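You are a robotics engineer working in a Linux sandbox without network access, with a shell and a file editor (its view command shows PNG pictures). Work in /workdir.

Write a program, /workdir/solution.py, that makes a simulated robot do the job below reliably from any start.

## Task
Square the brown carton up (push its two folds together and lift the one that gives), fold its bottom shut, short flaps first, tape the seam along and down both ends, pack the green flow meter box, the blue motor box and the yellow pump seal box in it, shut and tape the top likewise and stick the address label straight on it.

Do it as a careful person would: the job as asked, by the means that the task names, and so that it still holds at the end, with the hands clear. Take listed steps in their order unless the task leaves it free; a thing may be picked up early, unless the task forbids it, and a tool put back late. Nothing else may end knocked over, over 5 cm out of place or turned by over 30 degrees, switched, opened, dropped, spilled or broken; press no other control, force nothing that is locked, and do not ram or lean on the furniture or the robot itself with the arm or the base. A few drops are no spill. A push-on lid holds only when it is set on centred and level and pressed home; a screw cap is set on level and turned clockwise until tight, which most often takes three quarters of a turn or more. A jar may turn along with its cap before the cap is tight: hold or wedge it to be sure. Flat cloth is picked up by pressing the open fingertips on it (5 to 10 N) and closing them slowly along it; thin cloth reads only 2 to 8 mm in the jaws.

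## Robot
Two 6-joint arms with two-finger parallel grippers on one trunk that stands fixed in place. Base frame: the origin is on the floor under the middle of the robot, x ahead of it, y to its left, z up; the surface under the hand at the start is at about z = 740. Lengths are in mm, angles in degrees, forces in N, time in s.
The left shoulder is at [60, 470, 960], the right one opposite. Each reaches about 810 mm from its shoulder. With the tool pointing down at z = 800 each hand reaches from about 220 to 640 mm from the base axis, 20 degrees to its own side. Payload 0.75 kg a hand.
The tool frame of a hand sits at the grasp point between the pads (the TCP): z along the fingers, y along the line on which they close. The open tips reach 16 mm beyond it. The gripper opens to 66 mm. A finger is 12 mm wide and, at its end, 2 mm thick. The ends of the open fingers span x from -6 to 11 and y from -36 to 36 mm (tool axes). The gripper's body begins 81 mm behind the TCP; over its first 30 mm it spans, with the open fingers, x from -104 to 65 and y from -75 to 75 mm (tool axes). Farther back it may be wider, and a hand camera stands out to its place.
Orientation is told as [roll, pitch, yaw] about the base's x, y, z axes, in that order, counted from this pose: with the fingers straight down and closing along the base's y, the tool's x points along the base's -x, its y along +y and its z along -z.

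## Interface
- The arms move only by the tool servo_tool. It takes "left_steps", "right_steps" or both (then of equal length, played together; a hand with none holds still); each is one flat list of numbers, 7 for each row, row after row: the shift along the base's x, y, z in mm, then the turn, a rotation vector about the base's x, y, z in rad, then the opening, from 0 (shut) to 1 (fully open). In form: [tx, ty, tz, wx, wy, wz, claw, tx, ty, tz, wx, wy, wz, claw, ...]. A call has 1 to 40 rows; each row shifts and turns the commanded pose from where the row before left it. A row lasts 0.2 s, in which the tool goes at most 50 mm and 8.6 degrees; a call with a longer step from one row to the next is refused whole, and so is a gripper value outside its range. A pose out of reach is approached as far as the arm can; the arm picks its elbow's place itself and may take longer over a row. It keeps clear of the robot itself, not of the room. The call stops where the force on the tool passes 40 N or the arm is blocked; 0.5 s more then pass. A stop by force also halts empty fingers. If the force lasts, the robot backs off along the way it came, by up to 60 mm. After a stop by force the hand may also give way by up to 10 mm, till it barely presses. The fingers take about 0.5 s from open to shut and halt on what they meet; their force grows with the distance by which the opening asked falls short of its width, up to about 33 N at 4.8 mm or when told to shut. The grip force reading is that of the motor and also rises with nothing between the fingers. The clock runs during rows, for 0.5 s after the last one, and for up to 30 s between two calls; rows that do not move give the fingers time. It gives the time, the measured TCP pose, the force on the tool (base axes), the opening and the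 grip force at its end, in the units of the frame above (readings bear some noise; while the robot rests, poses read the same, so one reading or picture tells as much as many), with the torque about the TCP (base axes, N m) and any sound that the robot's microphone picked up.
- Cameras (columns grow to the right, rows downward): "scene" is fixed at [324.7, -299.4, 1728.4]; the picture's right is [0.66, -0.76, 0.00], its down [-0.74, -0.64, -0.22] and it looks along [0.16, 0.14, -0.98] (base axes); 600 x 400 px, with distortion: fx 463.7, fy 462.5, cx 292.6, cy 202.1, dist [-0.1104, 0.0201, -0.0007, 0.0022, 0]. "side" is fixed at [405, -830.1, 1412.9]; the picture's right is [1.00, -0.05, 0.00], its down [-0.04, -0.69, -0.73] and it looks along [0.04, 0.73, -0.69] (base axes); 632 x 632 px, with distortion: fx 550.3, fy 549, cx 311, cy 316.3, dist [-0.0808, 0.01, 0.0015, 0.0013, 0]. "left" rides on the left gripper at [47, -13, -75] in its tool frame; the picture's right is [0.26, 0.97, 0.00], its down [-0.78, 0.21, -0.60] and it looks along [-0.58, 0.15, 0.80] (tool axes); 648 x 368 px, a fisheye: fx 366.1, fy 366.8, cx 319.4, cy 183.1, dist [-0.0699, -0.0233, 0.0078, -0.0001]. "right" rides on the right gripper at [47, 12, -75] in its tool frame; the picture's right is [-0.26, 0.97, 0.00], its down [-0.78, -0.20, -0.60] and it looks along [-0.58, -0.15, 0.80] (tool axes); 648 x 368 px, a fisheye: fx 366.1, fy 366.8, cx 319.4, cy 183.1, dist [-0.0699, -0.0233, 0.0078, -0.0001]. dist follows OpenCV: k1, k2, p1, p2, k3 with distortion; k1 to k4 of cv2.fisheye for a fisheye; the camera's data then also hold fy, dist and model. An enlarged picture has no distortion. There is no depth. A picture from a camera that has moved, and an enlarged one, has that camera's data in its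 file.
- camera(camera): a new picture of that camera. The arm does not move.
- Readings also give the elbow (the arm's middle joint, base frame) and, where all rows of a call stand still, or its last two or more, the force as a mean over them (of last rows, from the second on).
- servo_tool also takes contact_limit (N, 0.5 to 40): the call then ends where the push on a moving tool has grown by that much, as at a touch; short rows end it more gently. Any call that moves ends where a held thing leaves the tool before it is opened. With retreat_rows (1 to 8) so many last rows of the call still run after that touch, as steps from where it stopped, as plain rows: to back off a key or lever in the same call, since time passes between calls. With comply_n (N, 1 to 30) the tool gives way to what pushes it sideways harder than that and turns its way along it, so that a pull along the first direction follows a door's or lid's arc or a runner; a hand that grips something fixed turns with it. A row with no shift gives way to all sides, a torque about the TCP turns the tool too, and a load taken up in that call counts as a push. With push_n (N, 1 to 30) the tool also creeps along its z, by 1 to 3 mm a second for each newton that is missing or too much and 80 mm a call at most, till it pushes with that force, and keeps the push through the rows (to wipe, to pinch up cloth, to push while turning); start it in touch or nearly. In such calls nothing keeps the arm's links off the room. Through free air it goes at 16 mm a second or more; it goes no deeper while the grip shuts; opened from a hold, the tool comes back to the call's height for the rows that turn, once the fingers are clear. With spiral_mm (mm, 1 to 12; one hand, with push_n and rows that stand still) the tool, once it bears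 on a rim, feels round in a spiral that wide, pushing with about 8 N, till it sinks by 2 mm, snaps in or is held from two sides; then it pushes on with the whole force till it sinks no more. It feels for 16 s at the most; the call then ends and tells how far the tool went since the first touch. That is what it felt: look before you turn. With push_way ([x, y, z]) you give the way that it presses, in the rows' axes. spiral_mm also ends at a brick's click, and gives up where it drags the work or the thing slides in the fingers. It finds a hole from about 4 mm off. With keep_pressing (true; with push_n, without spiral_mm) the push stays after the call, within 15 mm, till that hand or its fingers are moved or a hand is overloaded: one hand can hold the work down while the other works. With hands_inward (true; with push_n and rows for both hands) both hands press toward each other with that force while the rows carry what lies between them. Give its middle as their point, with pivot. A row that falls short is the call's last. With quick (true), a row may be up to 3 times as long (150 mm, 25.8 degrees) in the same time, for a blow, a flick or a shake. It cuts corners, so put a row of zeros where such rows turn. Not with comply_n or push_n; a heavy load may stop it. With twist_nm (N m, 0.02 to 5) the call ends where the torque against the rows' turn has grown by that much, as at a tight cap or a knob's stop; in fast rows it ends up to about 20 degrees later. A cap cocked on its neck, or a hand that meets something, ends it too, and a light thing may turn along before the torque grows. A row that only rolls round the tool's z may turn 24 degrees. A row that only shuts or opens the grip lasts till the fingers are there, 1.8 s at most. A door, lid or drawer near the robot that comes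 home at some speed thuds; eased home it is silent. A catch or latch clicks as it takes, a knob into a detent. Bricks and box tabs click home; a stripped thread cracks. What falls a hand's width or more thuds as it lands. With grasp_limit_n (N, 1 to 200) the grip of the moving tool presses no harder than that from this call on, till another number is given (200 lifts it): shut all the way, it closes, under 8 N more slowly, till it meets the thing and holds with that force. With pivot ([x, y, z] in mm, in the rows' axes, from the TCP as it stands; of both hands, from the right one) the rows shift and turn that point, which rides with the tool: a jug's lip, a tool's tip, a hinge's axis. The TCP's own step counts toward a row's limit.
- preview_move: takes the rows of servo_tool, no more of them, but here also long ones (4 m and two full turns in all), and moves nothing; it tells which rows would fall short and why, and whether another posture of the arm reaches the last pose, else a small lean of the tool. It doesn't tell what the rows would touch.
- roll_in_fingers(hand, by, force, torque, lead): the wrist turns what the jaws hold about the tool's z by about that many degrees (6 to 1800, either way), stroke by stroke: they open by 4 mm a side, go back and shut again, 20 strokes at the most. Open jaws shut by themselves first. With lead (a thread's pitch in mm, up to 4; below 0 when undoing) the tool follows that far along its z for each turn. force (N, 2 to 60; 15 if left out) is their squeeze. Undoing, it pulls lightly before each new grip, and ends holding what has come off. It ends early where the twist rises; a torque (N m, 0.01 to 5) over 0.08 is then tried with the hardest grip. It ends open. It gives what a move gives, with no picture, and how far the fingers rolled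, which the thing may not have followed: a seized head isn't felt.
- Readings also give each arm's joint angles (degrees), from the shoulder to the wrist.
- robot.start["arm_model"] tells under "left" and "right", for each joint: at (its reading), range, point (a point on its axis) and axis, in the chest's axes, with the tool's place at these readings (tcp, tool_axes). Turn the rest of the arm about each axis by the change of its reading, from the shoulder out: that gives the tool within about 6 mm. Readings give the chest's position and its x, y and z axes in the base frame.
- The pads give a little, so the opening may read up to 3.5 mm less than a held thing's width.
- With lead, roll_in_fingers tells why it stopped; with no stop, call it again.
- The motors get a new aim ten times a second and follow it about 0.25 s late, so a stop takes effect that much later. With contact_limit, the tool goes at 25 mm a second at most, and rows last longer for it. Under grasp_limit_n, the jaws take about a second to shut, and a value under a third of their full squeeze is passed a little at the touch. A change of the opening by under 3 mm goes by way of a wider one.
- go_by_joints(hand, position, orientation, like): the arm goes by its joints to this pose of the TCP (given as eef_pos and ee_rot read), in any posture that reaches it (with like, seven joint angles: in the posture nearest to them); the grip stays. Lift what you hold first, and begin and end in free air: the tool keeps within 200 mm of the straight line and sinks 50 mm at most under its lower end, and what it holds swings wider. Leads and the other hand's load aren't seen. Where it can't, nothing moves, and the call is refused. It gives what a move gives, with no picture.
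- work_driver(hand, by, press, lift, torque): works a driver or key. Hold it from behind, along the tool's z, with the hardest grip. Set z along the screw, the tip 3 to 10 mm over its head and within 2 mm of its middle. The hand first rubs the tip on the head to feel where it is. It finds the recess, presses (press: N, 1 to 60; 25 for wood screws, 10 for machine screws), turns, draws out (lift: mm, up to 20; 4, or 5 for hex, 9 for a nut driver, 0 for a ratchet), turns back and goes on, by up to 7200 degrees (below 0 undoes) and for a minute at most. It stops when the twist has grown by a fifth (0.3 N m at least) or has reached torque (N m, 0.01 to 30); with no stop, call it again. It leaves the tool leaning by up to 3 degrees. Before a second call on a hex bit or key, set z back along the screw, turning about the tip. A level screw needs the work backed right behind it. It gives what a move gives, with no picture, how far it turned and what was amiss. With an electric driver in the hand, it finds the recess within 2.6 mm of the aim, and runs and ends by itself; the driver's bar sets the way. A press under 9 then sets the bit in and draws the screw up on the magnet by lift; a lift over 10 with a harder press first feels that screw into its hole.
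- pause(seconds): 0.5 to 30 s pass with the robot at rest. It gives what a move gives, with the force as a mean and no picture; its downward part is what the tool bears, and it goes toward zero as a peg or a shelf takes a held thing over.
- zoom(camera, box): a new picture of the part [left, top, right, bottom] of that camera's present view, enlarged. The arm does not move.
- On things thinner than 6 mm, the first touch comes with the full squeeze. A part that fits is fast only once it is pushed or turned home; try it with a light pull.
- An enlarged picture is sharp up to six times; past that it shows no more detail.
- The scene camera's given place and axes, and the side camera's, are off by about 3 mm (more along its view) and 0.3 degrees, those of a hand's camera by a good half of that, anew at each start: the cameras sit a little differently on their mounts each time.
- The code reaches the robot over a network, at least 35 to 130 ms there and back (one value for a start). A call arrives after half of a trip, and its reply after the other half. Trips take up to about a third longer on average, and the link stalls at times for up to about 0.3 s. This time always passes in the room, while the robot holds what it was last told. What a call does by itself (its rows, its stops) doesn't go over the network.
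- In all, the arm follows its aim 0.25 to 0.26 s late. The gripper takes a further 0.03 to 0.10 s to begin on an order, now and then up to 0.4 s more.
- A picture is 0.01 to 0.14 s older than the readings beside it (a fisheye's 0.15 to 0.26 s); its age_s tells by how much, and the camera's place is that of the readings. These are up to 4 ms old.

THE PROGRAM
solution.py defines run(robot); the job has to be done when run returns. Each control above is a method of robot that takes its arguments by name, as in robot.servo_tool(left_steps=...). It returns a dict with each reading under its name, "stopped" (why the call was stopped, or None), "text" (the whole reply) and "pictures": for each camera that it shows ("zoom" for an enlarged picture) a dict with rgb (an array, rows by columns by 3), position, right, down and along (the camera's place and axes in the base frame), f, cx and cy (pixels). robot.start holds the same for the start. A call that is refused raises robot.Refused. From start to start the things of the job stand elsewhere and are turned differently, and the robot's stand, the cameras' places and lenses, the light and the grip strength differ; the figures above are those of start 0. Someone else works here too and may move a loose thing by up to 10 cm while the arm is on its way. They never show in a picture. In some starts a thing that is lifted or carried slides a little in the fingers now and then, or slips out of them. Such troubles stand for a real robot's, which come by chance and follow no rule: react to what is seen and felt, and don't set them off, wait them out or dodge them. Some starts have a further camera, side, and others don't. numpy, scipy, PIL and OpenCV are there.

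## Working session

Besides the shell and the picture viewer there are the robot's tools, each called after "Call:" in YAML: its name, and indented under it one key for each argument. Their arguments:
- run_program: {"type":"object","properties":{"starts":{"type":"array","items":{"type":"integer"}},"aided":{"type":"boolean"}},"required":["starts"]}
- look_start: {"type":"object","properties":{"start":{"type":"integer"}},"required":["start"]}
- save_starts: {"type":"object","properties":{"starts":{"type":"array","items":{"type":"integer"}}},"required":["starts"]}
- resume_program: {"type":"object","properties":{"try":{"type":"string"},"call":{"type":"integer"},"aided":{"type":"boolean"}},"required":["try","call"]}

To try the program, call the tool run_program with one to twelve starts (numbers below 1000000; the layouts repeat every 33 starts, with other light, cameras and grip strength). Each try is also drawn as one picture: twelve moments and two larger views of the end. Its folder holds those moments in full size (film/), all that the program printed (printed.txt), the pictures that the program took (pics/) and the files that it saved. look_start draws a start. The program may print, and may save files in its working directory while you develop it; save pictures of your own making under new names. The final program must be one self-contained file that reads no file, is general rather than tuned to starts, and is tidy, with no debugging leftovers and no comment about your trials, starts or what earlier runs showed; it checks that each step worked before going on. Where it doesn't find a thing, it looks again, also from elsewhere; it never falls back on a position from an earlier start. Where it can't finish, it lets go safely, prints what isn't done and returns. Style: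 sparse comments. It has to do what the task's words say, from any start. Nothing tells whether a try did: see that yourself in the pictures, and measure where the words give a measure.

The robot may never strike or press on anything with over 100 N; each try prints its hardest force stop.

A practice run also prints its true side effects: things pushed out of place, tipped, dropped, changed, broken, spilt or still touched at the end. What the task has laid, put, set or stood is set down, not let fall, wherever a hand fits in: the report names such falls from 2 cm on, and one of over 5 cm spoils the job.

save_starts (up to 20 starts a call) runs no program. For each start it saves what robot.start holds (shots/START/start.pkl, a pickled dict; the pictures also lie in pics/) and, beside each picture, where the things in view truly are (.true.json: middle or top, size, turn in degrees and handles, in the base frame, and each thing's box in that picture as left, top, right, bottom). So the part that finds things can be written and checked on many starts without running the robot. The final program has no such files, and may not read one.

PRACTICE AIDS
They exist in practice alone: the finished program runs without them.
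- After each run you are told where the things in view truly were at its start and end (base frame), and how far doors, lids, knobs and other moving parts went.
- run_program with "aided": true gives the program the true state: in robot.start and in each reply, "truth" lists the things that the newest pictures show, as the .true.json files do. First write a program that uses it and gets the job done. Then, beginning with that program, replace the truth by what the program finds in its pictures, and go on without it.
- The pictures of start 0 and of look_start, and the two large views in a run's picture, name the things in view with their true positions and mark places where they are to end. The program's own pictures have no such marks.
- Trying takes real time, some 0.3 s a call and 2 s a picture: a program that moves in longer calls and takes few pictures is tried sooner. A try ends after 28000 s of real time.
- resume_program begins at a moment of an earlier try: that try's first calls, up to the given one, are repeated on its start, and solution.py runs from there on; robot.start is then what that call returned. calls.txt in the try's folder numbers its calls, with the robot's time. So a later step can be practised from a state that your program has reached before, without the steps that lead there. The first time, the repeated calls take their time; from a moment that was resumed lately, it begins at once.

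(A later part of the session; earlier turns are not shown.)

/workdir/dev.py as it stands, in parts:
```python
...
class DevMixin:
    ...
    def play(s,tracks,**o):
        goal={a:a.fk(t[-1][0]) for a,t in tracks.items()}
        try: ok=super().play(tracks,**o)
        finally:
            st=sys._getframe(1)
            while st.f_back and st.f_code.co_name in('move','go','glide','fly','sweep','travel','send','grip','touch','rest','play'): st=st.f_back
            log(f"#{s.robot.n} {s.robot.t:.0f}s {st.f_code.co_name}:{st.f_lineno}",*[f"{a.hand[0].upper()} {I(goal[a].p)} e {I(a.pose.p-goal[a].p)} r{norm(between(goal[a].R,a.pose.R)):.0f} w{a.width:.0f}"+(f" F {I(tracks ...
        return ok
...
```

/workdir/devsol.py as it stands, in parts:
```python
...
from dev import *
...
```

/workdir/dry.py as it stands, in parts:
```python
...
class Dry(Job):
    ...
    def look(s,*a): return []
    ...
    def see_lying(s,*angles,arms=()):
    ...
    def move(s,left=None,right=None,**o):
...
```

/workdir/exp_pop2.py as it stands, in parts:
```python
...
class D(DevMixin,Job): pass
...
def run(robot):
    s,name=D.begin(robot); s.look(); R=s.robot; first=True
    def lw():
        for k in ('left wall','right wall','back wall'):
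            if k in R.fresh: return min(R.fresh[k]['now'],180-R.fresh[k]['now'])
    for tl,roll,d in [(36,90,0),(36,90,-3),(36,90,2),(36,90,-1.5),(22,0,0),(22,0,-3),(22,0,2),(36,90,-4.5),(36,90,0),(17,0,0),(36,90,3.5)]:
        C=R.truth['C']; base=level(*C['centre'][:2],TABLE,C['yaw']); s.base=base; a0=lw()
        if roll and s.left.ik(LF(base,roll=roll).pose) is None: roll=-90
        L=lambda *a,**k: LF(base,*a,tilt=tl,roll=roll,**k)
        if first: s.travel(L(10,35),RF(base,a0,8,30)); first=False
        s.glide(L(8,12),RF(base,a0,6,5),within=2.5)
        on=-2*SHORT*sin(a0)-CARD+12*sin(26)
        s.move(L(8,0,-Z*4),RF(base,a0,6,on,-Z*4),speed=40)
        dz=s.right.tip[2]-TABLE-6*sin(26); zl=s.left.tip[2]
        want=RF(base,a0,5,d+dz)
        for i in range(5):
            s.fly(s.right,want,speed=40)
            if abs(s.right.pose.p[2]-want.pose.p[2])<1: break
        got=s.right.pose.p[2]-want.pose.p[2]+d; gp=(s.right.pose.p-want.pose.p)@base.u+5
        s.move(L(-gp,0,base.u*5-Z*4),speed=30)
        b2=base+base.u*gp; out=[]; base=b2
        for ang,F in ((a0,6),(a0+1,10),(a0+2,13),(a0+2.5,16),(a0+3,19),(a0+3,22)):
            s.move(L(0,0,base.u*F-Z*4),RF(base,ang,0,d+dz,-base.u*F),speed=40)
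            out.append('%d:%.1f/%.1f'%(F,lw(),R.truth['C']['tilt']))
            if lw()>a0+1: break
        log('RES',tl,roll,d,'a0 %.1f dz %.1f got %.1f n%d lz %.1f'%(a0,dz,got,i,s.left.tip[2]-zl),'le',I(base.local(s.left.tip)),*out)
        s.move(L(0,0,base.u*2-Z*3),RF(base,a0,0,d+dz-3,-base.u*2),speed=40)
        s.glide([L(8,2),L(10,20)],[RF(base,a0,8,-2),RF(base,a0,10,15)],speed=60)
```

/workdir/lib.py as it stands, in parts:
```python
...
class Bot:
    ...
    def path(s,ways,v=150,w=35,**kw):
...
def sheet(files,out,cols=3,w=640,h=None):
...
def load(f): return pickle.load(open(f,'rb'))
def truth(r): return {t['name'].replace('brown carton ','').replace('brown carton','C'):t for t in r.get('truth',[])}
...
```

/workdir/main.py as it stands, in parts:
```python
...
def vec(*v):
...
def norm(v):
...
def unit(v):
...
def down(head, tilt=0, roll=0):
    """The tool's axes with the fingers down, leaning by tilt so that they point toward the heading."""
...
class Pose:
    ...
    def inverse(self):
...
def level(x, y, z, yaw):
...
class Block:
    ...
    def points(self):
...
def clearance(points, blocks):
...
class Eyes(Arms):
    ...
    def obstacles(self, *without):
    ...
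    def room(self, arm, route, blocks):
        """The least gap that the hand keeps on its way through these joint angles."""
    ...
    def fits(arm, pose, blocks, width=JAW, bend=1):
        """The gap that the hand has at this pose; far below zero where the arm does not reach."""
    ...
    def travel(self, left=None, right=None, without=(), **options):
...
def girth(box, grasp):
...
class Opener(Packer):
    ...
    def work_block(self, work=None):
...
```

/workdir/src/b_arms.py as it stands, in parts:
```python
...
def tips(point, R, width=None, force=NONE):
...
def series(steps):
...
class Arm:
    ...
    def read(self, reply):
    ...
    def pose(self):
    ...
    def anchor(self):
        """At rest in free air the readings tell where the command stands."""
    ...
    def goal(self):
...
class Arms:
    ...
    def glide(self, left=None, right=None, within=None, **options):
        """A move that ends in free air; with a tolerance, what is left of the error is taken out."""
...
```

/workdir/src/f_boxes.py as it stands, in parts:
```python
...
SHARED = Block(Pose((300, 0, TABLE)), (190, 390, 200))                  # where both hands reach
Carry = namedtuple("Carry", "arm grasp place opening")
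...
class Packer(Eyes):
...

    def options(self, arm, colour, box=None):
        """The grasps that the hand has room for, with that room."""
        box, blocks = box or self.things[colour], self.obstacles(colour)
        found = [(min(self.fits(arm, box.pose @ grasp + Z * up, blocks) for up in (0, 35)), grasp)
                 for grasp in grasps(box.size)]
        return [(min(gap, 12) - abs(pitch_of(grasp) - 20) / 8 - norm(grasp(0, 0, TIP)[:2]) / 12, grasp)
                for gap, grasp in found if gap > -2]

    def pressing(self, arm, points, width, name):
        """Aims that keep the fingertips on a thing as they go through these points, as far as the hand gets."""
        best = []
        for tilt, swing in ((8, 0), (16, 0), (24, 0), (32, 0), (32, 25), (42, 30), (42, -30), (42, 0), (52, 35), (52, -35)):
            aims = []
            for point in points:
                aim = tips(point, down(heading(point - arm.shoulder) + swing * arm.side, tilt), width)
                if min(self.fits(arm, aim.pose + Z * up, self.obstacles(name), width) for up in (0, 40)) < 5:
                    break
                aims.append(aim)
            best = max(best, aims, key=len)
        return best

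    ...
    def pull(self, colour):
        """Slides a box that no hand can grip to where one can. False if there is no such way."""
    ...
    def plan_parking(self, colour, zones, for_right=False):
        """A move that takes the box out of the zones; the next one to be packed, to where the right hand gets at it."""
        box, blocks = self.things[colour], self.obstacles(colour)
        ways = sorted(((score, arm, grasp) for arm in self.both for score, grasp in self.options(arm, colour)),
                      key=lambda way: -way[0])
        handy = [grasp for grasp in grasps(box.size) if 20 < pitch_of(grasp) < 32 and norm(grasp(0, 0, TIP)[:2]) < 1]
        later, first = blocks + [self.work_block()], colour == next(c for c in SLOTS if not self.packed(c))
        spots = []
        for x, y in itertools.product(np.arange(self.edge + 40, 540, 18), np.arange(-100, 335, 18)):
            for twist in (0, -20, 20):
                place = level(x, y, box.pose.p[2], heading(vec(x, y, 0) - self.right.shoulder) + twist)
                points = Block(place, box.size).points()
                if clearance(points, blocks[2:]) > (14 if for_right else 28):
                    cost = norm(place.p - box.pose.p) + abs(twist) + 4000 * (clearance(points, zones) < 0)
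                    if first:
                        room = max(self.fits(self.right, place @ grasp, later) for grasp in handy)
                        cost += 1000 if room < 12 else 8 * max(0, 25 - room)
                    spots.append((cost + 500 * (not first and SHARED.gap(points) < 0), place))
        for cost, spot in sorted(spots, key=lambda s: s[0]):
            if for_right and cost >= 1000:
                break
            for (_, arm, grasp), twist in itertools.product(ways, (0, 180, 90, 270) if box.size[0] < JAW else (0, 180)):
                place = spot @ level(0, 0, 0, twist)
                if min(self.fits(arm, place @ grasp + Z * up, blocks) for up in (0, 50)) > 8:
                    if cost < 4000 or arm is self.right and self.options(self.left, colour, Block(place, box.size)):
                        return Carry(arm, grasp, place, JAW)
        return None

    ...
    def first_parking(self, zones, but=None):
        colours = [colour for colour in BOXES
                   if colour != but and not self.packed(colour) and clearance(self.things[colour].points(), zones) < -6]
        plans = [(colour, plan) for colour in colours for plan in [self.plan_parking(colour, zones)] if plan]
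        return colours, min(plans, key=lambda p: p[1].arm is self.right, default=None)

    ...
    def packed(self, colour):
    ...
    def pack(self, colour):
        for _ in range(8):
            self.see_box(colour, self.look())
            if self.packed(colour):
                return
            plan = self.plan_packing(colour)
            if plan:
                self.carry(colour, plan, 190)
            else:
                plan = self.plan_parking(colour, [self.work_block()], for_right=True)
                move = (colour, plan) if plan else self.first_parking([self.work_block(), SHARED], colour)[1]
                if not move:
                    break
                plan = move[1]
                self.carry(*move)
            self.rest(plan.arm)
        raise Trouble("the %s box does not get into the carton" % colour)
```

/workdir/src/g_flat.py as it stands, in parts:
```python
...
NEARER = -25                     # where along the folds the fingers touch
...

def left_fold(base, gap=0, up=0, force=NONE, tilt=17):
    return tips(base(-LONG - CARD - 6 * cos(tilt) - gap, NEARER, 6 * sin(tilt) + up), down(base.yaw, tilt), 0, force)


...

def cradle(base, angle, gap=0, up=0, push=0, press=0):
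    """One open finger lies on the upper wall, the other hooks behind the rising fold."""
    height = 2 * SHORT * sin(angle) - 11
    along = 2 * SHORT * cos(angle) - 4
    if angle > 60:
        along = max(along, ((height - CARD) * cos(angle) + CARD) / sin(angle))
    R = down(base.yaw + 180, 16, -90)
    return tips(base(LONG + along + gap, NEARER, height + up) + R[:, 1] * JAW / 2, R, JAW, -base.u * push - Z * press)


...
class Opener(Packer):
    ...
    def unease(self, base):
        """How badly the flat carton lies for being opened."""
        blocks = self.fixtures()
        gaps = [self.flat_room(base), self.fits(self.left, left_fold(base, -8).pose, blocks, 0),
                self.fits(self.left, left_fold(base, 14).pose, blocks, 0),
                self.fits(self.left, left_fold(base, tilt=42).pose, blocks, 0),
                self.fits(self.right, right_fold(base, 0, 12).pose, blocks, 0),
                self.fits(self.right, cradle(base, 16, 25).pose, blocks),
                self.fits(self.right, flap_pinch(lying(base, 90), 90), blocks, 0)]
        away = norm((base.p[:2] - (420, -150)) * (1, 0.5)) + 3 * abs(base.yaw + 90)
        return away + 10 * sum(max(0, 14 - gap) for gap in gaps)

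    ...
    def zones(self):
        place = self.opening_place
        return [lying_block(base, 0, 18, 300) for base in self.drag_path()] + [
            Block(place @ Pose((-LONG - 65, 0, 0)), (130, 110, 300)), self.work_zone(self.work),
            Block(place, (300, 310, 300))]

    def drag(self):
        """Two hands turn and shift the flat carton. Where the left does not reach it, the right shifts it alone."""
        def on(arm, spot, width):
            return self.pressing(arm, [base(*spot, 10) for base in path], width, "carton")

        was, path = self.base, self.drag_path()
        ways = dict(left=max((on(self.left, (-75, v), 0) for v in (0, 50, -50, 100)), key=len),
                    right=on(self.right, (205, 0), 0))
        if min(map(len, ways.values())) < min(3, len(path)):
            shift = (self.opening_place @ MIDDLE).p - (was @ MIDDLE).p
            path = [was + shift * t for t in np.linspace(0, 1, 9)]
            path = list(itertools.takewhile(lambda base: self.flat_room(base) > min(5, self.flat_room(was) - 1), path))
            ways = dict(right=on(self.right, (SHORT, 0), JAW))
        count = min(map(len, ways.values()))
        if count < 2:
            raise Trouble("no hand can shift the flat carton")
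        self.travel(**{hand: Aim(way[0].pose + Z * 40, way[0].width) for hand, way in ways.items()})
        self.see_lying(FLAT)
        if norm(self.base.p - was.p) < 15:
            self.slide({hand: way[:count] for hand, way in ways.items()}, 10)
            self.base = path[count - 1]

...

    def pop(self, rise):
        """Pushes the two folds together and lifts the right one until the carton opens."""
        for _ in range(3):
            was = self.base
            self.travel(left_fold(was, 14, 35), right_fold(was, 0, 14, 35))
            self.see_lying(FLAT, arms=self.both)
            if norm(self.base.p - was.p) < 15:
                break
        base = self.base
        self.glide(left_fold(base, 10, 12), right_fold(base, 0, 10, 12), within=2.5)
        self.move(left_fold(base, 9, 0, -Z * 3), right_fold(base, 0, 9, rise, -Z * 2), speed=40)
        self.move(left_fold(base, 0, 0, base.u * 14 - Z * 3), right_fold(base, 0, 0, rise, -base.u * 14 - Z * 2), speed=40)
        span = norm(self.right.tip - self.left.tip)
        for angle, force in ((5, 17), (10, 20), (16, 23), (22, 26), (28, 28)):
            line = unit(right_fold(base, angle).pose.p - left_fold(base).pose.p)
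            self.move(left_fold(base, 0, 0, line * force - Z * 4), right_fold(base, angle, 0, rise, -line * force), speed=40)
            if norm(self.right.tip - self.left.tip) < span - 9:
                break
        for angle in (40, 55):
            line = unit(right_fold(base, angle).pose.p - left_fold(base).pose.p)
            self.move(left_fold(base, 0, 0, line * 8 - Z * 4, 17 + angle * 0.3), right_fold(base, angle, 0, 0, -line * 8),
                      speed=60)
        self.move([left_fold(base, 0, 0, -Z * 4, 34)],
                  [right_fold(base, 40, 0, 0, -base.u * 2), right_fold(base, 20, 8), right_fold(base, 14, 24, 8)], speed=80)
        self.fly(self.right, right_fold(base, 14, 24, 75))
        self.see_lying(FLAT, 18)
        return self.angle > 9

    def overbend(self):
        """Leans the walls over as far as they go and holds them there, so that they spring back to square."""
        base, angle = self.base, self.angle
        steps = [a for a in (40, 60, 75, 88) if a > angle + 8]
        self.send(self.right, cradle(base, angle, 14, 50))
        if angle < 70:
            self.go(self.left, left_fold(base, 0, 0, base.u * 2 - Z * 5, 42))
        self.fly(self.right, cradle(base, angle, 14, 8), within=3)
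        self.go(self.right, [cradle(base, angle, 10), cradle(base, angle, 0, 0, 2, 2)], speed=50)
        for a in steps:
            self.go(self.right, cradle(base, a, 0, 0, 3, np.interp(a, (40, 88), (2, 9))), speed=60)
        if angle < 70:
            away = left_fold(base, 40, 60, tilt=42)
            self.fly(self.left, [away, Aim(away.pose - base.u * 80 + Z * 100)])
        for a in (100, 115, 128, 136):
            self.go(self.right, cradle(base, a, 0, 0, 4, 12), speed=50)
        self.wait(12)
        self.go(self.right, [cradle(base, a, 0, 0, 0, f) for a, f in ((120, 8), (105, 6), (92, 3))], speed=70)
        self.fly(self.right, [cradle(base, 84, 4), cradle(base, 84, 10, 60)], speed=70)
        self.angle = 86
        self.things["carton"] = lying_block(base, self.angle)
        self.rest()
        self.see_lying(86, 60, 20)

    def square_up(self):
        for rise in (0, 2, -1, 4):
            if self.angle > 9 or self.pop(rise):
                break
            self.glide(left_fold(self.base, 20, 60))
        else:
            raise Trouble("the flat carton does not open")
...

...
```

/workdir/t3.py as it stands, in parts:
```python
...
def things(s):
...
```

Call:
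resume_program:
  try: "062_start0"
  call: 115
  aided: true

```text
start 0: the program crashed; ended at 158 s after 2 calls; force stops 0; side effects: none; picture: runs/064_start0/film.png
truly, at the start (base frame, mm): brown carton middle [444.0, -203.0, 742.0], turned -72.0 degrees; green flow meter box middle [384.0, -13.0, 759.0], turned 19.0 degrees; brown carton inside top [402.0, -216.0, 823.0], turned -72.0 degrees; blue motor box middle [574.0, -26.0, 760.0], turned -4.0 degrees; yellow pump seal box middle [324.0, 103.0, 754.0], turned 104.0 degrees; address label middle [533.0, 118.0, 815.0], turned -97.0 degrees; label feeder middle [566.0, 113.0, 777.0], turned -97.0 degrees; brown carton left bottom flap middle [353.0, -205.0, 748.0], turned to 0.0 degrees (shut 90.0, open 0.0); brown carton front bottom flap middle [357.0, -230.0, 742.0], turned to 0.0 degrees (shut 90.0, open 0.0); brown carton left wall middle [437.0, -179.0, 748.0], turned to 2.0 degrees (shut 90.0, open 0.0); brown carton left top flap middle [520.0, -152.0, 748.0], turned to 0.0 degrees (shut 90.0, open 0.0); brown carton back bottom flap middle [406.0, -383.0, 751.0], turned to 0.0 degrees (shut 90.0, open 0.0); brown carton front top flap middle [531.0, -175.0, 742.0], turned to 0.0 degrees (shut 90.0, open 0.0); brown carton back wall middle [493.0, -355.0, 751.0], turned to 178.0 degrees (shut 90.0, open 0.0); brown carton right bottom flap middle [417.0, -405.0, 745.0], turned to -0.0 degrees (shut 90.0, open 0.0); brown carton right wall middle [500.0, -379.0, 745.0], turned to 2.0 degrees (shut 90.0, open 0.0)
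truly, at the end (base frame, mm): green flow meter box middle [423.0, 147.0, 759.0], turned 59.0 degrees; brown carton inside top [375.0, -157.0, 823.0], turned -89.0 degrees; blue motor box middle [312.0, 202.0, 760.0], turned -21.0 degrees; yellow pump seal box middle [324.0, 103.0, 754.0], turned 104.0 degrees; address label middle [533.0, 118.0, 815.0], turned -97.0 degrees; red tape gun middle [476.0, -626.0, 769.0], turned 37.0 degrees; brown carton right bottom flap middle [334.0, -343.0, 745.0], turned to 0.0 degrees (shut 90.0, open 0.0); brown carton back bottom flap middle [330.0, -318.0, 751.0], turned to 0.0 degrees (shut 90.0, open 0.0); brown carton right wall middle [422.0, -342.0, 745.0], turned to 2.0 degrees (shut 90.0, open 0.0); torn diaphragm middle [370.0, 860.0, 748.0], turned -90.0 degrees; brown carton back wall middle [421.0, -317.0, 751.0], turned to 178.0 degrees (shut 90.0, open 0.0); brown carton right top flap middle [509.0, -341.0, 745.0], turned to 0.0 degrees (shut 90.0, open 0.0); brown carton back top flap middle [513.0, -316.0, 751.0], turned to 0.0 degrees (shut 90.0, open 0.0)
truly, parts that move: brown carton left bottom flap turns from 90 (shut) to 0 (open) degrees: 0 at the start, 0 to 0 on the way, 0 at the end; brown carton front bottom flap turns from 90 (shut) to 0 (open) degrees: 0 at the start, 0 to 0 on the way, 0 at the end; brown carton left wall turns from 90 (shut) to 0 (open) degrees: 2 at the start, 2 to 2 on the way, 2 at the end; brown carton left top flap turns from 90 (shut) to 0 (open) degrees: 0 at the start, 0 to 0 on the way, 0 at the end; brown carton back bottom flap turns from 90 (shut) to 0 (open) degrees: 0 at the start, 0 to 0 on the way, 0 at the end; brown carton front top flap turns from 90 (shut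) to 0 (open) degrees: 0 at the start, 0 to 0 on the way, 0 at the end; brown carton back wall turns from 90 (shut) to 0 (open) degrees: 178 at the start, 178 to 178 on the way, 178 at the end; brown carton right bottom flap turns from 90 (shut) to 0 (open) degrees: -0 at the start, -0 to -0 on the way, 0 at the end
Traceback (most recent call last):
  File "solution.py", line 15, in run
    C=R.truth['C']; base=level(*C['centre'][:2],TABLE,C['yaw']); s.base=base; a0=lw()
      ~~~~~~~^^^^^
KeyError: 'C'
```

```bash
cd /workdir; ./rl 064 0 RES
```

```text
== 064_start0
RESUME room /workdir/st/157.6_326.7_594.2_1047.5_310.1_-594.9_1044.1.pk2 [ 157.6  326.9  593.7 1047.5  310.3 -594.9 1044. ]
```

```bash
cd /workdir; python3 - <<'E'
s=open('exp_pop2.py').read()
s=s.replace("C=R.truth['C']; base=level(*C['centre'][:2],TABLE,C['yaw']); s.base=base; a0=lw()","s.see_lying(FLAT); base=s.base; a0=lw()")
s=s.replace("180-R.fresh[k]['now'])","180-R.fresh[k]['now'])\n        return 2.01")
s=s.replace("R.truth['C']['tilt']","R.fresh.get('C',{}).get('tilt',-1)").replace("s.look(); R=","R=")
open('exp_pop2.py','w').write(s)
E
cp exp_pop2.py solution.py; cat > chk.py <<'E'
# runs solution.py's run() against a kinematic fake robot from a saved mark, to catch slips before a real try
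from dry import *
import runpy,dev
def fake_begin(cls,robot):
    f=sys.argv[1]; f=[g for g in glob.glob('/workdir/st/*.pk2') if os.path.basename(g).startswith(f)][0]
    K=type('K',(cls,),{k:v for k,v in Dry.__dict__.items() if not k.startswith('__') and k not in('grip','put','plan_packing','move','slide','survey')})
    s=K.__new__(K); s.__dict__,n,name=pickle.load(open(f,'rb')); s.t=0; s.notes=[]; s.picks=''; s.verbose=bool(os.environ.get('V')); s.right.gunpose=GUN_GRASP.inverse()
    s.robot=type('R',(),dict(fresh={},truth={},n=0,t=0))(); s.mark=lambda n:None; globals()['S']=s
    for a in s.both: a.error=a.error*0; a.anchor()
    def grip(a,w):
        Arms.grip(s,a,w); f=sys._getframe(1); n=f.f_code.co_name
        return {'pick':lambda:girth(f.f_locals['box'],f.f_locals['grasp'])-1.5,'take_gun':lambda:22,'stand_up':lambda:3}.get(n,lambda:w)()
    s.grip=grip
    return s,name
DevMixin.begin=classmethod(fake_begin); dev.log=lambda *a:print(*a)
os.chdir('/tmp'); runpy.run_path('/workdir/solution.py')['run'](None)
print('t',S.t,*list(dict.fromkeys(S.notes))[:8],sep='\n')
E
./py chk.py 157.6 2>&1 | tail -22 | cut -c1-150
```

```text
RES 36 90 0 a0 2.0 dz -0.0 got 0.0 n0 lz 0.0 le -107 -25 1 6:2.0/-1.0 10:2.0/-1.0 13:2.0/-1.0 16:2.0/-1.0 19:2.0/-1.0 22:2.0/-1.0
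RES 36 90 -3 a0 2.0 dz 0.0 got -3.0 n0 lz 0.0 le -107 -25 1 6:2.0/-1.0 10:2.0/-1.0 13:2.0/-1.0 16:2.0/-1.0 19:2.0/-1.0 22:2.0/-1.0
RES 36 90 2 a0 2.0 dz 0.0 got 2.0 n0 lz 0.0 le -107 -25 1 6:2.0/-1.0 10:2.0/-1.0 13:2.0/-1.0 16:2.0/-1.0 19:2.0/-1.0 22:2.0/-1.0
RES 36 90 -1.5 a0 2.0 dz 0.0 got -1.5 n0 lz 0.0 le -107 -25 1 6:2.0/-1.0 10:2.0/-1.0 13:2.0/-1.0 16:2.0/-1.0 19:2.0/-1.0 22:2.0/-1.0
RES 22 0 0 a0 2.0 dz -0.0 got 0.0 n0 lz 0.0 le -111 -25 2 6:2.0/-1.0 10:2.0/-1.0 13:2.0/-1.0 16:2.0/-1.0 19:2.0/-1.0 22:2.0/-1.0
RES 22 0 -3 a0 2.0 dz -0.0 got -3.0 n0 lz 0.0 le -111 -25 2 6:2.0/-1.0 10:2.0/-1.0 13:2.0/-1.0 16:2.0/-1.0 19:2.0/-1.0 22:2.0/-1.0
RES 22 0 2 a0 2.0 dz -0.0 got 2.0 n0 lz 0.0 le -111 -25 2 6:2.0/-1.0 10:2.0/-1.0 13:2.0/-1.0 16:2.0/-1.0 19:2.0/-1.0 22:2.0/-1.0
RES 36 90 -4.5 a0 2.0 dz 0.0 got -4.5 n0 lz 0.0 le -107 -25 1 6:2.0/-1.0 10:2.0/-1.0 13:2.0/-1.0 16:2.0/-1.0 19:2.0/-1.0 22:2.0/-1.0
RES 36 90 0 a0 2.0 dz 0.0 got 0.0 n0 lz 0.0 le -107 -25 1 6:2.0/-1.0 10:2.0/-1.0 13:2.0/-1.0 16:2.0/-1.0 19:2.0/-1.0 22:2.0/-1.0
RES 17 0 0 a0 2.0 dz 0.0 got 0.0 n0 lz 0.0 le -111 -25 2 6:2.0/-1.0 10:2.0/-1.0 13:2.0/-1.0 16:2.0/-1.0 19:2.0/-1.0 22:2.0/-1.0
RES 36 90 3.5 a0 2.0 dz 0.0 got 3.5 n0 lz -0.0 le -107 -25 1 6:2.0/-1.0 10:2.0/-1.0 13:2.0/-1.0 16:2.0/-1.0 19:2.0/-1.0 22:2.0/-1.0
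t
142.1999999999999
run:36 {'r-table': -4}
```

Call:
resume_program:
  try: "062_start0"
  call: 115
  aided: true

```text
start 0: the program crashed; ended at 223 s after 72 calls; force stops 0; side effects: pk carton back is still touched; pk gun is still touched; picture: runs/065_start0/film.png
truly, at the start (base frame, mm): brown carton middle [444.0, -203.0, 742.0], turned -72.0 degrees; green flow meter box middle [384.0, -13.0, 759.0], turned 19.0 degrees; brown carton inside top [402.0, -216.0, 823.0], turned -72.0 degrees; blue motor box middle [574.0, -26.0, 760.0], turned -4.0 degrees; yellow pump seal box middle [324.0, 103.0, 754.0], turned 104.0 degrees; address label middle [533.0, 118.0, 815.0], turned -97.0 degrees; label feeder middle [566.0, 113.0, 777.0], turned -97.0 degrees; brown carton left bottom flap middle [353.0, -205.0, 748.0], turned to 0.0 degrees (shut 90.0, open 0.0); brown carton front bottom flap middle [357.0, -230.0, 742.0], turned to 0.0 degrees (shut 90.0, open 0.0); brown carton left wall middle [437.0, -179.0, 748.0], turned to 2.0 degrees (shut 90.0, open 0.0); brown carton left top flap middle [520.0, -152.0, 748.0], turned to 0.0 degrees (shut 90.0, open 0.0); brown carton back bottom flap middle [406.0, -383.0, 751.0], turned to 0.0 degrees (shut 90.0, open 0.0); brown carton front top flap middle [531.0, -175.0, 742.0], turned to 0.0 degrees (shut 90.0, open 0.0); brown carton back wall middle [493.0, -355.0, 751.0], turned to 178.0 degrees (shut 90.0, open 0.0); brown carton right bottom flap middle [417.0, -405.0, 745.0], turned to -0.0 degrees (shut 90.0, open 0.0); brown carton right wall middle [500.0, -379.0, 745.0], turned to 2.0 degrees (shut 90.0, open 0.0)
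truly, at the end (base frame, mm): green flow meter box middle [423.0, 147.0, 759.0], turned 59.0 degrees; brown carton inside top [359.0, -274.0, 827.0], turned -70.0 degrees; blue motor box middle [312.0, 202.0, 760.0], turned -21.0 degrees; yellow pump seal box middle [324.0, 103.0, 754.0], turned 104.0 degrees; address label middle [533.0, 118.0, 815.0], turned -97.0 degrees; brown carton right wall middle [462.0, -430.0, 742.0], turned to 2.0 degrees (shut 90.0, open 0.0); brown carton right bottom flap middle [380.0, -460.0, 742.0], turned to 0.2 degrees (shut 90.0, open 0.0); brown carton back wall middle [454.0, -407.0, 749.0], turned to 178.0 degrees (shut 90.0, open 0.0); red tape gun middle [477.0, -628.0, 769.0], turned 36.0 degrees; brown carton back bottom flap middle [368.0, -438.0, 749.0], turned to 0.2 degrees (shut 90.0, open 0.0); brown carton left wall middle [391.0, -233.0, 753.0], turned to 2.0 degrees (shut 90.0, open 0.0); brown carton left top flap middle [474.0, -203.0, 753.0], turned to 0.2 degrees (shut 90.0, open 0.0); brown carton right top flap middle [545.0, -401.0, 742.0], turned to 0.0 degrees (shut 90.0, open 0.0); brown carton left bottom flap middle [309.0, -262.0, 753.0], turned to -0.0 degrees (shut 90.0, open 0.0); brown carton back top flap middle [540.0, -376.0, 749.0], turned to 0.0 degrees (shut 90.0, open 0.0); brown carton front top flap middle [486.0, -225.0, 746.0], turned to 0.1 degrees (shut 90.0, open 0.0)
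truly, parts that move: brown carton left bottom flap turns from 90 (shut) to 0 (open) degrees: 0 at the start, 0 to 0 on the way, -0 at the end; brown carton front bottom flap turns from 90 (shut) to 0 (open) degrees: 0 at the start, 0 to 0.1 on the way, 0.1 at the end; brown carton left wall turns from 90 (shut) to 0 (open) degrees: 2 at the start, 2 to 4.4 on the way, 2 at the end; brown carton left top flap turns from 90 (shut) to 0 (open) degrees: 0 at the start, 0 to 0.2 on the way, 0.2 at the end; brown carton back bottom flap turns from 90 (shut) to 0 (open) degrees: 0 at the start, 0 to 0.2 on the way, 0.2 at the end; brown carton front top flap turns from 90 (shut) to 0 (open) degrees: 0 at the start, 0 to 0.1 on the way, 0.1 at the end; brown carton back wall turns from 90 (shut) to 0 (open) degrees: 178 at the start, 175.6 to 178 on the way, 178 at the end; brown carton right bottom flap turns from 90 (shut) to 0 (open) degrees: -0 at the start, -0 to 0.2 on the way, 0.2 at the end
Traceback (most recent call last):
  File "solution.py", line 29, in run
    s.move(L(-gp,0,base.u*5-Z*4),speed=30)
    ~~~~~~^^^^^^^^^^^^^^^^^^^^^^^^^^^^^^^^
  File "/workdir/main.py", line 360, in move
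    raise Trouble("the %s hand cannot reach %s" % (arm.hand, aim.pose.p.round()))
main.Trouble: the left hand cannot reach [ 359. -127.  757.]
```

```bash
cd /workdir; ./rl 065 0 RES
```

```text
== 065_start0
RESUME room /workdir/st/157.6_326.7_594.2_1047.5_310.1_-594.9_1044.1.pk2 [ 157.6  326.9  593.7 1047.5  310.3 -594.9 1044. ]
RES 36 90 0 a0 2.0 dz 4.1 got 0.5 n0 lz 1.2 le -106 -28 1 6:2.0/-1.0 10:3.7/-1.0
RES 36 90 -3 a0 2.0 dz 4.0 got -2.3 n0 lz 1.2 le -104 -25 1 6:2.0/-1.0 10:2.3/-1.0 13:3.9/-1.0
RES 36 90 2 a0 2.0 dz 3.9 got 2.4 n1 lz 0.8 le -105 -28 1 6:2.0/-1.0 10:4.4/-1.0
RES 36 90 -1.5 a0 2.0 dz 3.8 got -1.3 n2 lz 1.1 le -105 -26 1 6:2.0/-1.0 10:3.2/-1.0
RES 22 0 0 a0 2.0 dz 4.1 got 0.6 n0 lz 24.7 le -55 -77 28 6:2.0/-1.0 10:2.0/-1.0 13:2.0/-1.0 16:2.0/-1.0 19:2.0/-1.0 22:2.0/-1.0
```

```bash
cd /workdir; ls runs/062_start11/pics | tail -4; cat sh.py; python3 sh.py '062_start11/pics/07[78]*.png' 2 600 2>&1 | tail -1; python3 - <<'E'
s=open('dev.py').read()
s=s.replace("""w{a.width:.0f}"+""","""w{a.width:.0f} f{norm(vec(*s.robot.last[a.hand+'_force'])):.0f}"+""")
s=s.replace("'STOP' if s.robot.last['stopped'] else ''","'STOP '+s.robot.last['stopped'][:150] if s.robot.last['stopped'] else ''")
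open('dev.py','w').write(s)
E
```

```text
088_scene.json
088_scene.png
089_side.json
089_side.png
#!/usr/bin/env python3
"sh.py [run] pattern [cols] [w]: contact sheet of a run's saved pictures -> v/s.png"
import sys,glob,os
from lib import sheet
a=sys.argv[1:]
runs=sorted(glob.glob('/workdir/runs/*'))
run=runs[-1]
if a[0].isdigit(): run=[r for r in runs if os.path.basename(r).startswith(a[0].zfill(3))][0]; a=a[1:]
fs=[f for p in a[0].split(',') for f in sorted(glob.glob(run+'/'+p+'.png'))]
cols=int(a[1]) if len(a)>1 else 3; w=int(a[2]) if len(a)>2 else 500
sheet(fs,'/workdir/v/s.png',cols,w,w); print(run,len(fs))
ValueError: need at least one array to concatenate
```

```bash
cd /workdir; cat > sh.py <<'E'
#!/usr/bin/env python3
"sh.py RUN_startS pattern [cols] [w]: contact sheet of a run's saved pictures -> v/s.png"
import sys,glob,os
from lib import sheet
a=sys.argv[1:]
run=sorted(glob.glob('/workdir/runs/'+a[0]+'*'))[0]; a=a[1:]
fs=[f for p in a[0].split(',') for f in sorted(glob.glob(run+'/'+p+'.png'))]
cols=int(a[1]) if len(a)>1 else 3; w=int(a[2]) if len(a)>2 else 500
sheet(fs,'/workdir/v/s.png',cols,w,w); print(run,len(fs))
E
python3 sh.py 062_start11 'pics/08[89]*' 2 600
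```

```text
/workdir/runs/062_start11 2
```

View /workdir/v/s.png

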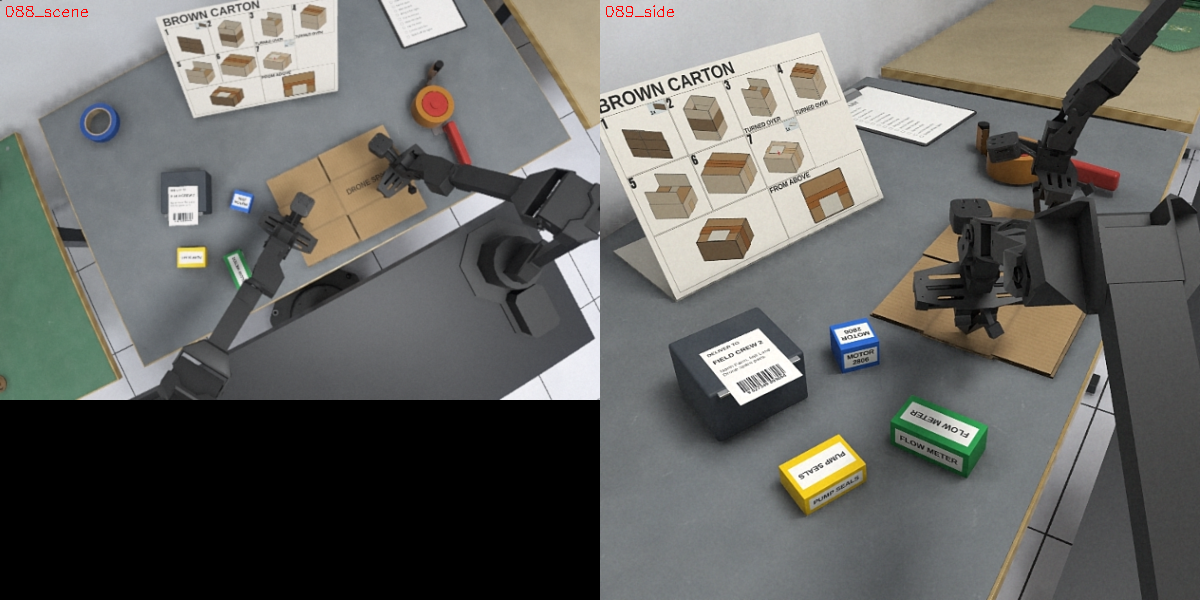

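```bash
cd /workdir; python3 - <<'E'
g=open('src/g_flat.py').read()
a=g.index('def left_fold'); b=g.index('def cradle')
g=g[:a]+'''def left_fold(base, gap=0, up=0, force=NONE):
    """The edge of the shut fingertips against the lower layer."""
    return tips(base(-LONG - 1.5 - gap, NEARER, 1.3 + up), down(base.yaw, 40, 90), 0, force)


def right_fold(base, angle, gap=0, up=0, force=NONE):
    """The corner of the shut fingertips between the layers."""
    point = base(LONG + 2 * SHORT * cos(angle) + 5.4 + gap, NEARER, 2 * SHORT * sin(angle) + 0.9 + up)
    return tips(point, down(base.yaw + 180, 26), 0, force)


'''+g[b:]
a=g.index('    def pop(self'); b=g.index('    def overbend')
g=g[:a]+'''    def pop(self, rise, force):
        """Pushes the two folds together and lifts the right one. False if the carton does not open."""
        left, right = self.both
        for _ in range(3):
            was = self.base
            self.travel(left_fold(was, 12, 35), right_fold(was, FLAT, 10, 30))
            self.see_lying(FLAT)
            if norm(self.base.p - was.p) < 15:
                break
        base = self.base
        self.glide(left_fold(base, 9, 12), right_fold(base, FLAT, 7, 5), within=2.5)
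        self.move(left_fold(base, 9, 0, -Z * 4), right_fold(base, 0, 7, 1.7, -Z * 4), speed=40)
        rise += right.pose.p[2] - right.goal.p[2]
        aim = right_fold(base, FLAT, 6, rise)
        for _ in range(5):
            self.fly(right, aim, speed=40)
            if abs(right.pose.p[2] - aim.pose.p[2]) < 1:
                break
        base = base + base.u * (6 + (right.pose.p - aim.pose.p) @ base.u)

        def both(angle, push):
            line = unit(right_fold(base, angle).pose.p - left_fold(base).pose.p)
            return dict(left=left_fold(base, 0, 0, line * push - Z * 5), right=right_fold(base, angle, 0, rise, -line * push))

        self.go(left, both(FLAT, 5)["left"], speed=30)
        self.move(**series([both(FLAT, 6), both(FLAT + 1, 10), both(FLAT + 2, force)]), speed=30)
        span = norm(right.tip - left.tip)
        self.move(**series([both(angle, force) for angle in (7, 12, 20, 30)]), speed=50)
        gives = norm(right.tip - left.tip) < span - 6
        self.move(**series([both(*step) for step in ((42, 10), (55, 8), (42, 5), (30, 3)) * gives + ((20, 2),)]), speed=80)
        self.move(left_fold(base, 0, 0, -Z * 4), [right_fold(base, 12, 8), right_fold(base, 12, 22, 8)], speed=80)
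        self.fly(right, right_fold(base, 14, 22, 75))
        self.base = base
        self.see_lying(FLAT, 18)
        return self.angle > 9

'''+g[b:]
g=g.replace("left_fold(base, 0, 0, base.u * 2 - Z * 5, 42)","left_fold(base, 0, 0, base.u * 2 - Z * 5)").replace("left_fold(base, 40, 60, tilt=42)","left_fold(base, 40, 60)")
g=g.replace('''                self.fits(self.left, left_fold(base, tilt=42).pose, blocks, 0),
''','').replace("right_fold(base, 0, 12).pose","right_fold(base, FLAT, 12).pose").replace("left_fold(base, -8).pose","left_fold(base, -14).pose")
g=g.replace("for rise in (0, 2, -1, 4):\n            if self.angle > 9 or self.pop(rise):","for rise, force in ((0, 15), (-1.5, 19), (1.5, 19), (0, 21)):\n            if self.angle > 9 or self.pop(rise, force):")
g=g.replace("for hand, way in ways.items()}, 10)","for hand, way in ways.items()}, 7)")
g=g.replace("Block(place @ Pose((-LONG - 65, 0, 0)), (130, 110, 300))","Block(place @ Pose((-LONG - 80, NEARER, 0)), (160, 100, 300))")
open('src/g_flat.py','w').write(g)
E
./mk; cp devsol.py solution.py; echo tape1 > stop.txt; V=1 ./py dry.py 0 | grep -E 'pop|overbend' | cut -c1-150 | head -24; (N=3 ./py dry.py 1 3 5 7 11 12 > /tmp/a.txt 2>&1 &  N=3 ./py dry.py 18 20 24 26 31 10 > /tmp/b.txt 2>&1; wait); cat /tmp/a.txt /tmp/b.txt | grep -v -E "r-plat|stick_label" | cut -c1-200
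```

```text
pop:1280 22 l 395 -51 789 q 50 50 74 49 34 13 | r 395 -467 792 q -14 22 122 35 48 -130 | 
pop:1285 2 l 395 -54 766 q 50 53 73 51 32 11 | r 395 -464 767 q -14 27 122 37 45 -134 | 
pop:1286 2 l 395 -54 754 q 50 54 73 52 32 9 | r 395 -464 757 q -14 28 122 38 43 -135 | 
pop:1290 1 r 395 -463 762 q -14 27 122 38 44 -134 | 
pop:1299 3 l 395 -69 754 q 51 56 68 49 32 14 | 
pop:1300 5 l 395 -69 754 q 51 56 68 49 32 14 | r 395 -463 767 q -14 26 122 37 45 -133 | 
pop:1302 9 l 395 -69 754 q 51 56 68 49 32 14 | r 395 -442 835 q -10 15 122 33 53 -122 | 
pop:1304 14 l 395 -69 754 q 51 56 68 49 32 14 | r 395 -454 810 q -12 19 122 34 50 -127 | 
pop:1305 4 l 395 -69 754 q 51 56 68 49 32 14 | r 395 -482 797 q -17 22 121 33 50 -131 | 
pop:1306 4 r 395 -481 869 q -16 12 118 29 61 -123 | 
overbend:1315 14 r 395 -426 853 q -2 10 122 21 51 -16 | 
overbend:1317 1 l 395 -69 754 q 51 56 68 49 32 14 | 
overbend:1318 2 r 395 -426 811 q -2 16 124 24 43 -20 | 
overbend:1319 3 r 395 -412 803 q 1 17 124 25 41 -18 | 
overbend:1321 6 r 395 -382 856 q 6 10 121 21 49 -8 | 
overbend:1321 5 r 395 -340 892 q 13 7 117 19 54 2 | 
overbend:1321 4 r 395 -305 908 q 18 7 114 18 56 8 | 
overbend:1321 3 r 395 -272 913 q 23 8 111 18 56 14 | 
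overbend:1324 10 l 395 51 914 q 41 25 94 46 43 12 | 
overbend:1326 4 r 395 -242 911 q 27 10 108 17 56 18 | 
overbend:1326 4 r 395 -207 898 q 32 14 105 17 54 23 | 
overbend:1326 4 r 395 -181 880 q 35 18 103 17 51 25 | 
overbend:1326 2 r 395 -169 865 q 36 21 102 17 49 26 | 
overbend:1328 9 r 395 -262 913 q 25 9 110 18 56 15 | 
1 747s 420 -180 -100 45  Lg22>323,152 Ly38>449,134 Rb22>431,26 Lb22>485,224 slidelr [10] Rg22>454,-110 Lb22>323,152 [6] Rb30>383,-69 Ly22>323,152 [2] Ry30>407,-172 => ok
      pick:1048 {'r-carton': 1}
3 471s 420 -150 -100 30  slidel Ry30>539,26 slidelr Lg22>323,152 [10] Rg22>454,-110 Lb22>323,152 [6] Rb30>383,-69 => packing: the yellow box does not get into the carton @ pack_all:[1741, 1119]
5 707s 420 -195 -90 132  Ry22>377,8 Ly14>431,260 slidelr [10] Rg22>454,-110 Lb22>323,152 [6] Rb30>383,-69 Ly22>323,152 [2] Ry30>407,-172 => ok
      pop:1286 {'r-roll': -2}
7 714s 436 -91 -94 73  Ly22>521,116 Lb22>431,134 Lg14>323,152 [10] Rg22>454,-110 Lb22>323,152 [6] Rb30>383,-69 Ly22>323,152 [2] Ry30>407,-172 => ok
      take_gun:1587 {'r-roll': 1}
11 396s 420 -150 -90 0  Lg22>323,152 Lb22>485,44 slidelr [10] Rg22>454,-110 => packing: the blue box does not get into the carton @ pack_all:[1741, 1119]
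12 446s 420 0 -90 75  Lb22>485,188 slidelr Lg22>323,152 [10] Rg22>454,-110 Lb22>323,152 [6] Rb30>383,-69 => packing: the yellow box does not get into the carton @ pack_all:[1741, 1119]
18 750s 420 -180 -100 45  Lb14>395,224 Ry38>467,8 Ly14>521,278 slidelr slidelr [9] Rg22>454,-110 Lb14>323,152 [6] Rb30>383,-69 Ly22>323,152 [2] Ry30>407,-172 => ok
20 693s 420 -135 -90 45  Lg22>323,152 slidelr [10] Rg22>454,-110 Lb22>323,152 [6] Rb30>383,-69 Ly22>323,152 [2] Ry30>407,-172 => ok
      take_gun:1598 {'r-back': -15}
      take_gun:1599 {'r-back': -5}
      return_gun:1622 {'r-back': -13}
24 692s 420 -195 -90 22  Ly22>395,242 slidelr Lg22>341,152 [10] Rg22>454,-110 [7] Rb22>383,-69 Ly22>323,152 [2] Ry30>407,-172 => ok
26 741s 420 -210 -80 60  Lb22>449,188 slider Ly30>539,242 slidelr Lg22>323,152 [10] Rg22>454,-110 Lb22>323,152 [6] Rb30>383,-69 Ly22>323,152 [2] Ry30>407,-172 => ok
      put:1054 {'l-label': -1}
31 723s 420 -90 -90 30  Ly22>485,278 Lb22>485,134 slidelr Lg22>323,152 [10] Rg22>454,-110 Lb22>323,152 [6] Rb30>383,-69 Ly22>323,152 [2] Ry30>407,-172 => ok
10 448s 420 -150 -100 30  Lg22>323,116 slidelr Lg22>323,134 [10] Rg22>454,-110 Lb22>323,152 [6] Rb30>383,-69 => packing: the yellow box does not get into the carton @ pack_all:[1741, 1119]
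```

```bash
cd /workdir; python3 - <<'E'
f=open('src/f_boxes.py').read()
f=f.replace('''    def options(self, arm, colour, box=None):
        """The grasps that the hand has room for, with that room."""
        box, blocks = box or self.things[colour], self.obstacles(colour)
''','''    def options(self, arm, colour, box=None, blocks=None):
        """The grasps that the hand has room for, each with its merit."""
        box, blocks = box or self.things[colour], blocks or self.obstacles(colour)
''')
f=f.replace('''    def pressing(self''','''    def gettable(self, colour, box, *without):
        """Whether the left hand gets at the box there once the carton stands."""
        blocks = self.obstacles(colour, *without) + [self.work_block()]
        return any(merit > 2 for merit, _ in self.options(self.left, colour, box, blocks))

    def pressing(self''',1)
f=f.replace('''                    if cost < 4000 or arm is self.right and self.options(self.left, colour, Block(place, box.size)):
                        return Carry(arm, grasp, place, JAW)
''','''                    parked = Block(place, box.size)
                    if (for_right or self.gettable(colour, parked) if cost < 4000
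                            else arm is self.right and self.options(self.left, colour, parked)):
                        return Carry(arm, grasp, place, JAW)
                    break
''')
f=f.replace('''        colours = [colour for colour in BOXES
                   if colour != but and not self.packed(colour) and clearance(self.things[colour].points(), zones) < -6]
''','''        colours = [c for c in BOXES if c != but and not self.packed(c) and (
            clearance(self.things[c].points(), zones) < -6
            or self.carton is None and not self.gettable(c, self.things[c], "carton", *BOXES))]
''')
f=f.replace('''                move = (colour, plan) if plan else self.first_parking([self.work_block(), SHARED], colour)[1]
                if not move:
                    break
''','''                around = [self.work_block(), SHARED, Block(self.things[colour].pose, (220, 220, 100))]
                move = (colour, plan) if plan else self.first_parking(around, colour)[1]
                if not move:
                    if self.pull(colour):
                        continue
                    break
''')
open('src/f_boxes.py','w').write(f)
E
./mk; (N=3 ./py dry.py 2 14 3 11 17 > /tmp/a.txt 2>&1 &  N=3 ./py dry.py 12 10 6 16 30 > /tmp/b.txt 2>&1; wait); cat /tmp/a.txt /tmp/b.txt | grep -v -E "r-plat|stick_label:1... \{" | cut -c1-240
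```

```text
2 769s 420 -165 -100 37  Ly22>323,242 Lb22>539,260 slidelr slidelr Ly22>323,314 Lg22>323,152 [10] Rg22>454,-110 Lb22>323,152 [6] Rb30>383,-69 Ly22>323,152 [2] Ry30>407,-172 => ok
14 70s 420 -195 -90 22  Ly22>449,116 Rg46>485,8 Lg30>521,62 => making room: no hand can shift the flat carton @ line_up:[1281, 1268]
3 730s 420 -150 -100 30  slidel Ly22>449,278 slidelr Lg22>323,152 [10] Rg22>454,-110 Lb22>323,152 [6] Rb30>383,-69 Ly22>323,152 [2] Ry30>407,-172 => ok
11 702s 420 -150 -90 0  Lg22>323,152 Lb22>485,62 slidelr [10] Rg22>454,-110 Lb30>323,152 [6] Rb30>383,-69 Ly22>323,152 [2] Ry30>407,-172 => ok
17 131s 420 -150 -90 0  Lg14>431,278 Lb22>341,278 slider slider slider slider slider slider => making room: the flat carton does not come to where it can be opened @ line_up:[1285]
12 744s 420 0 -90 75  Lb22>485,188 slidel Ly30>521,332 slidelr Lg22>323,152 [10] Rg22>454,-110 Lb22>323,152 [6] Rb30>383,-69 Ly30>323,152 [2] Ry30>407,-172 => ok
10 746s 420 -150 -100 30  Lg22>323,116 Ry30>485,62 Ly6>467,278 slidelr Lg22>323,134 [10] Rg22>454,-110 Lb22>323,152 [6] Rb30>383,-69 Ly22>323,152 [2] Ry30>407,-172 => ok
6 726s 420 -150 -90 0  Ly22>449,152 slidel Rb30>521,44 slidelr [9] Rg30>454,-110 Lb14>323,152 [6] Rb30>383,-69 Ly22>323,152 [2] Ry30>407,-172 => ok
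      return_gun:1635 {'r-back': 1}
      release:1070 {'r-back': 1}
16 748s 420 -150 -90 0  Ly46>485,170 Lb22>485,44 slider slidelr Lg22>323,152 [10] Rg22>454,-110 Lb38>323,152 [6] Rb30>383,-69 Ly22>323,152 [2] Ry30>407,-172 => ok
30 712s 420 -150 -90 0  Ly22>449,152 Rb30>485,62 slidelr Lg22>323,152 [10] Rg22>454,-110 Lb30>323,152 [6] Rb30>383,-69 Ly22>323,152 [2] Ry30>407,-172 => sticking the label on: the left hand cannot reach [509.  46. 825.] @ stick_label:[1692,
```

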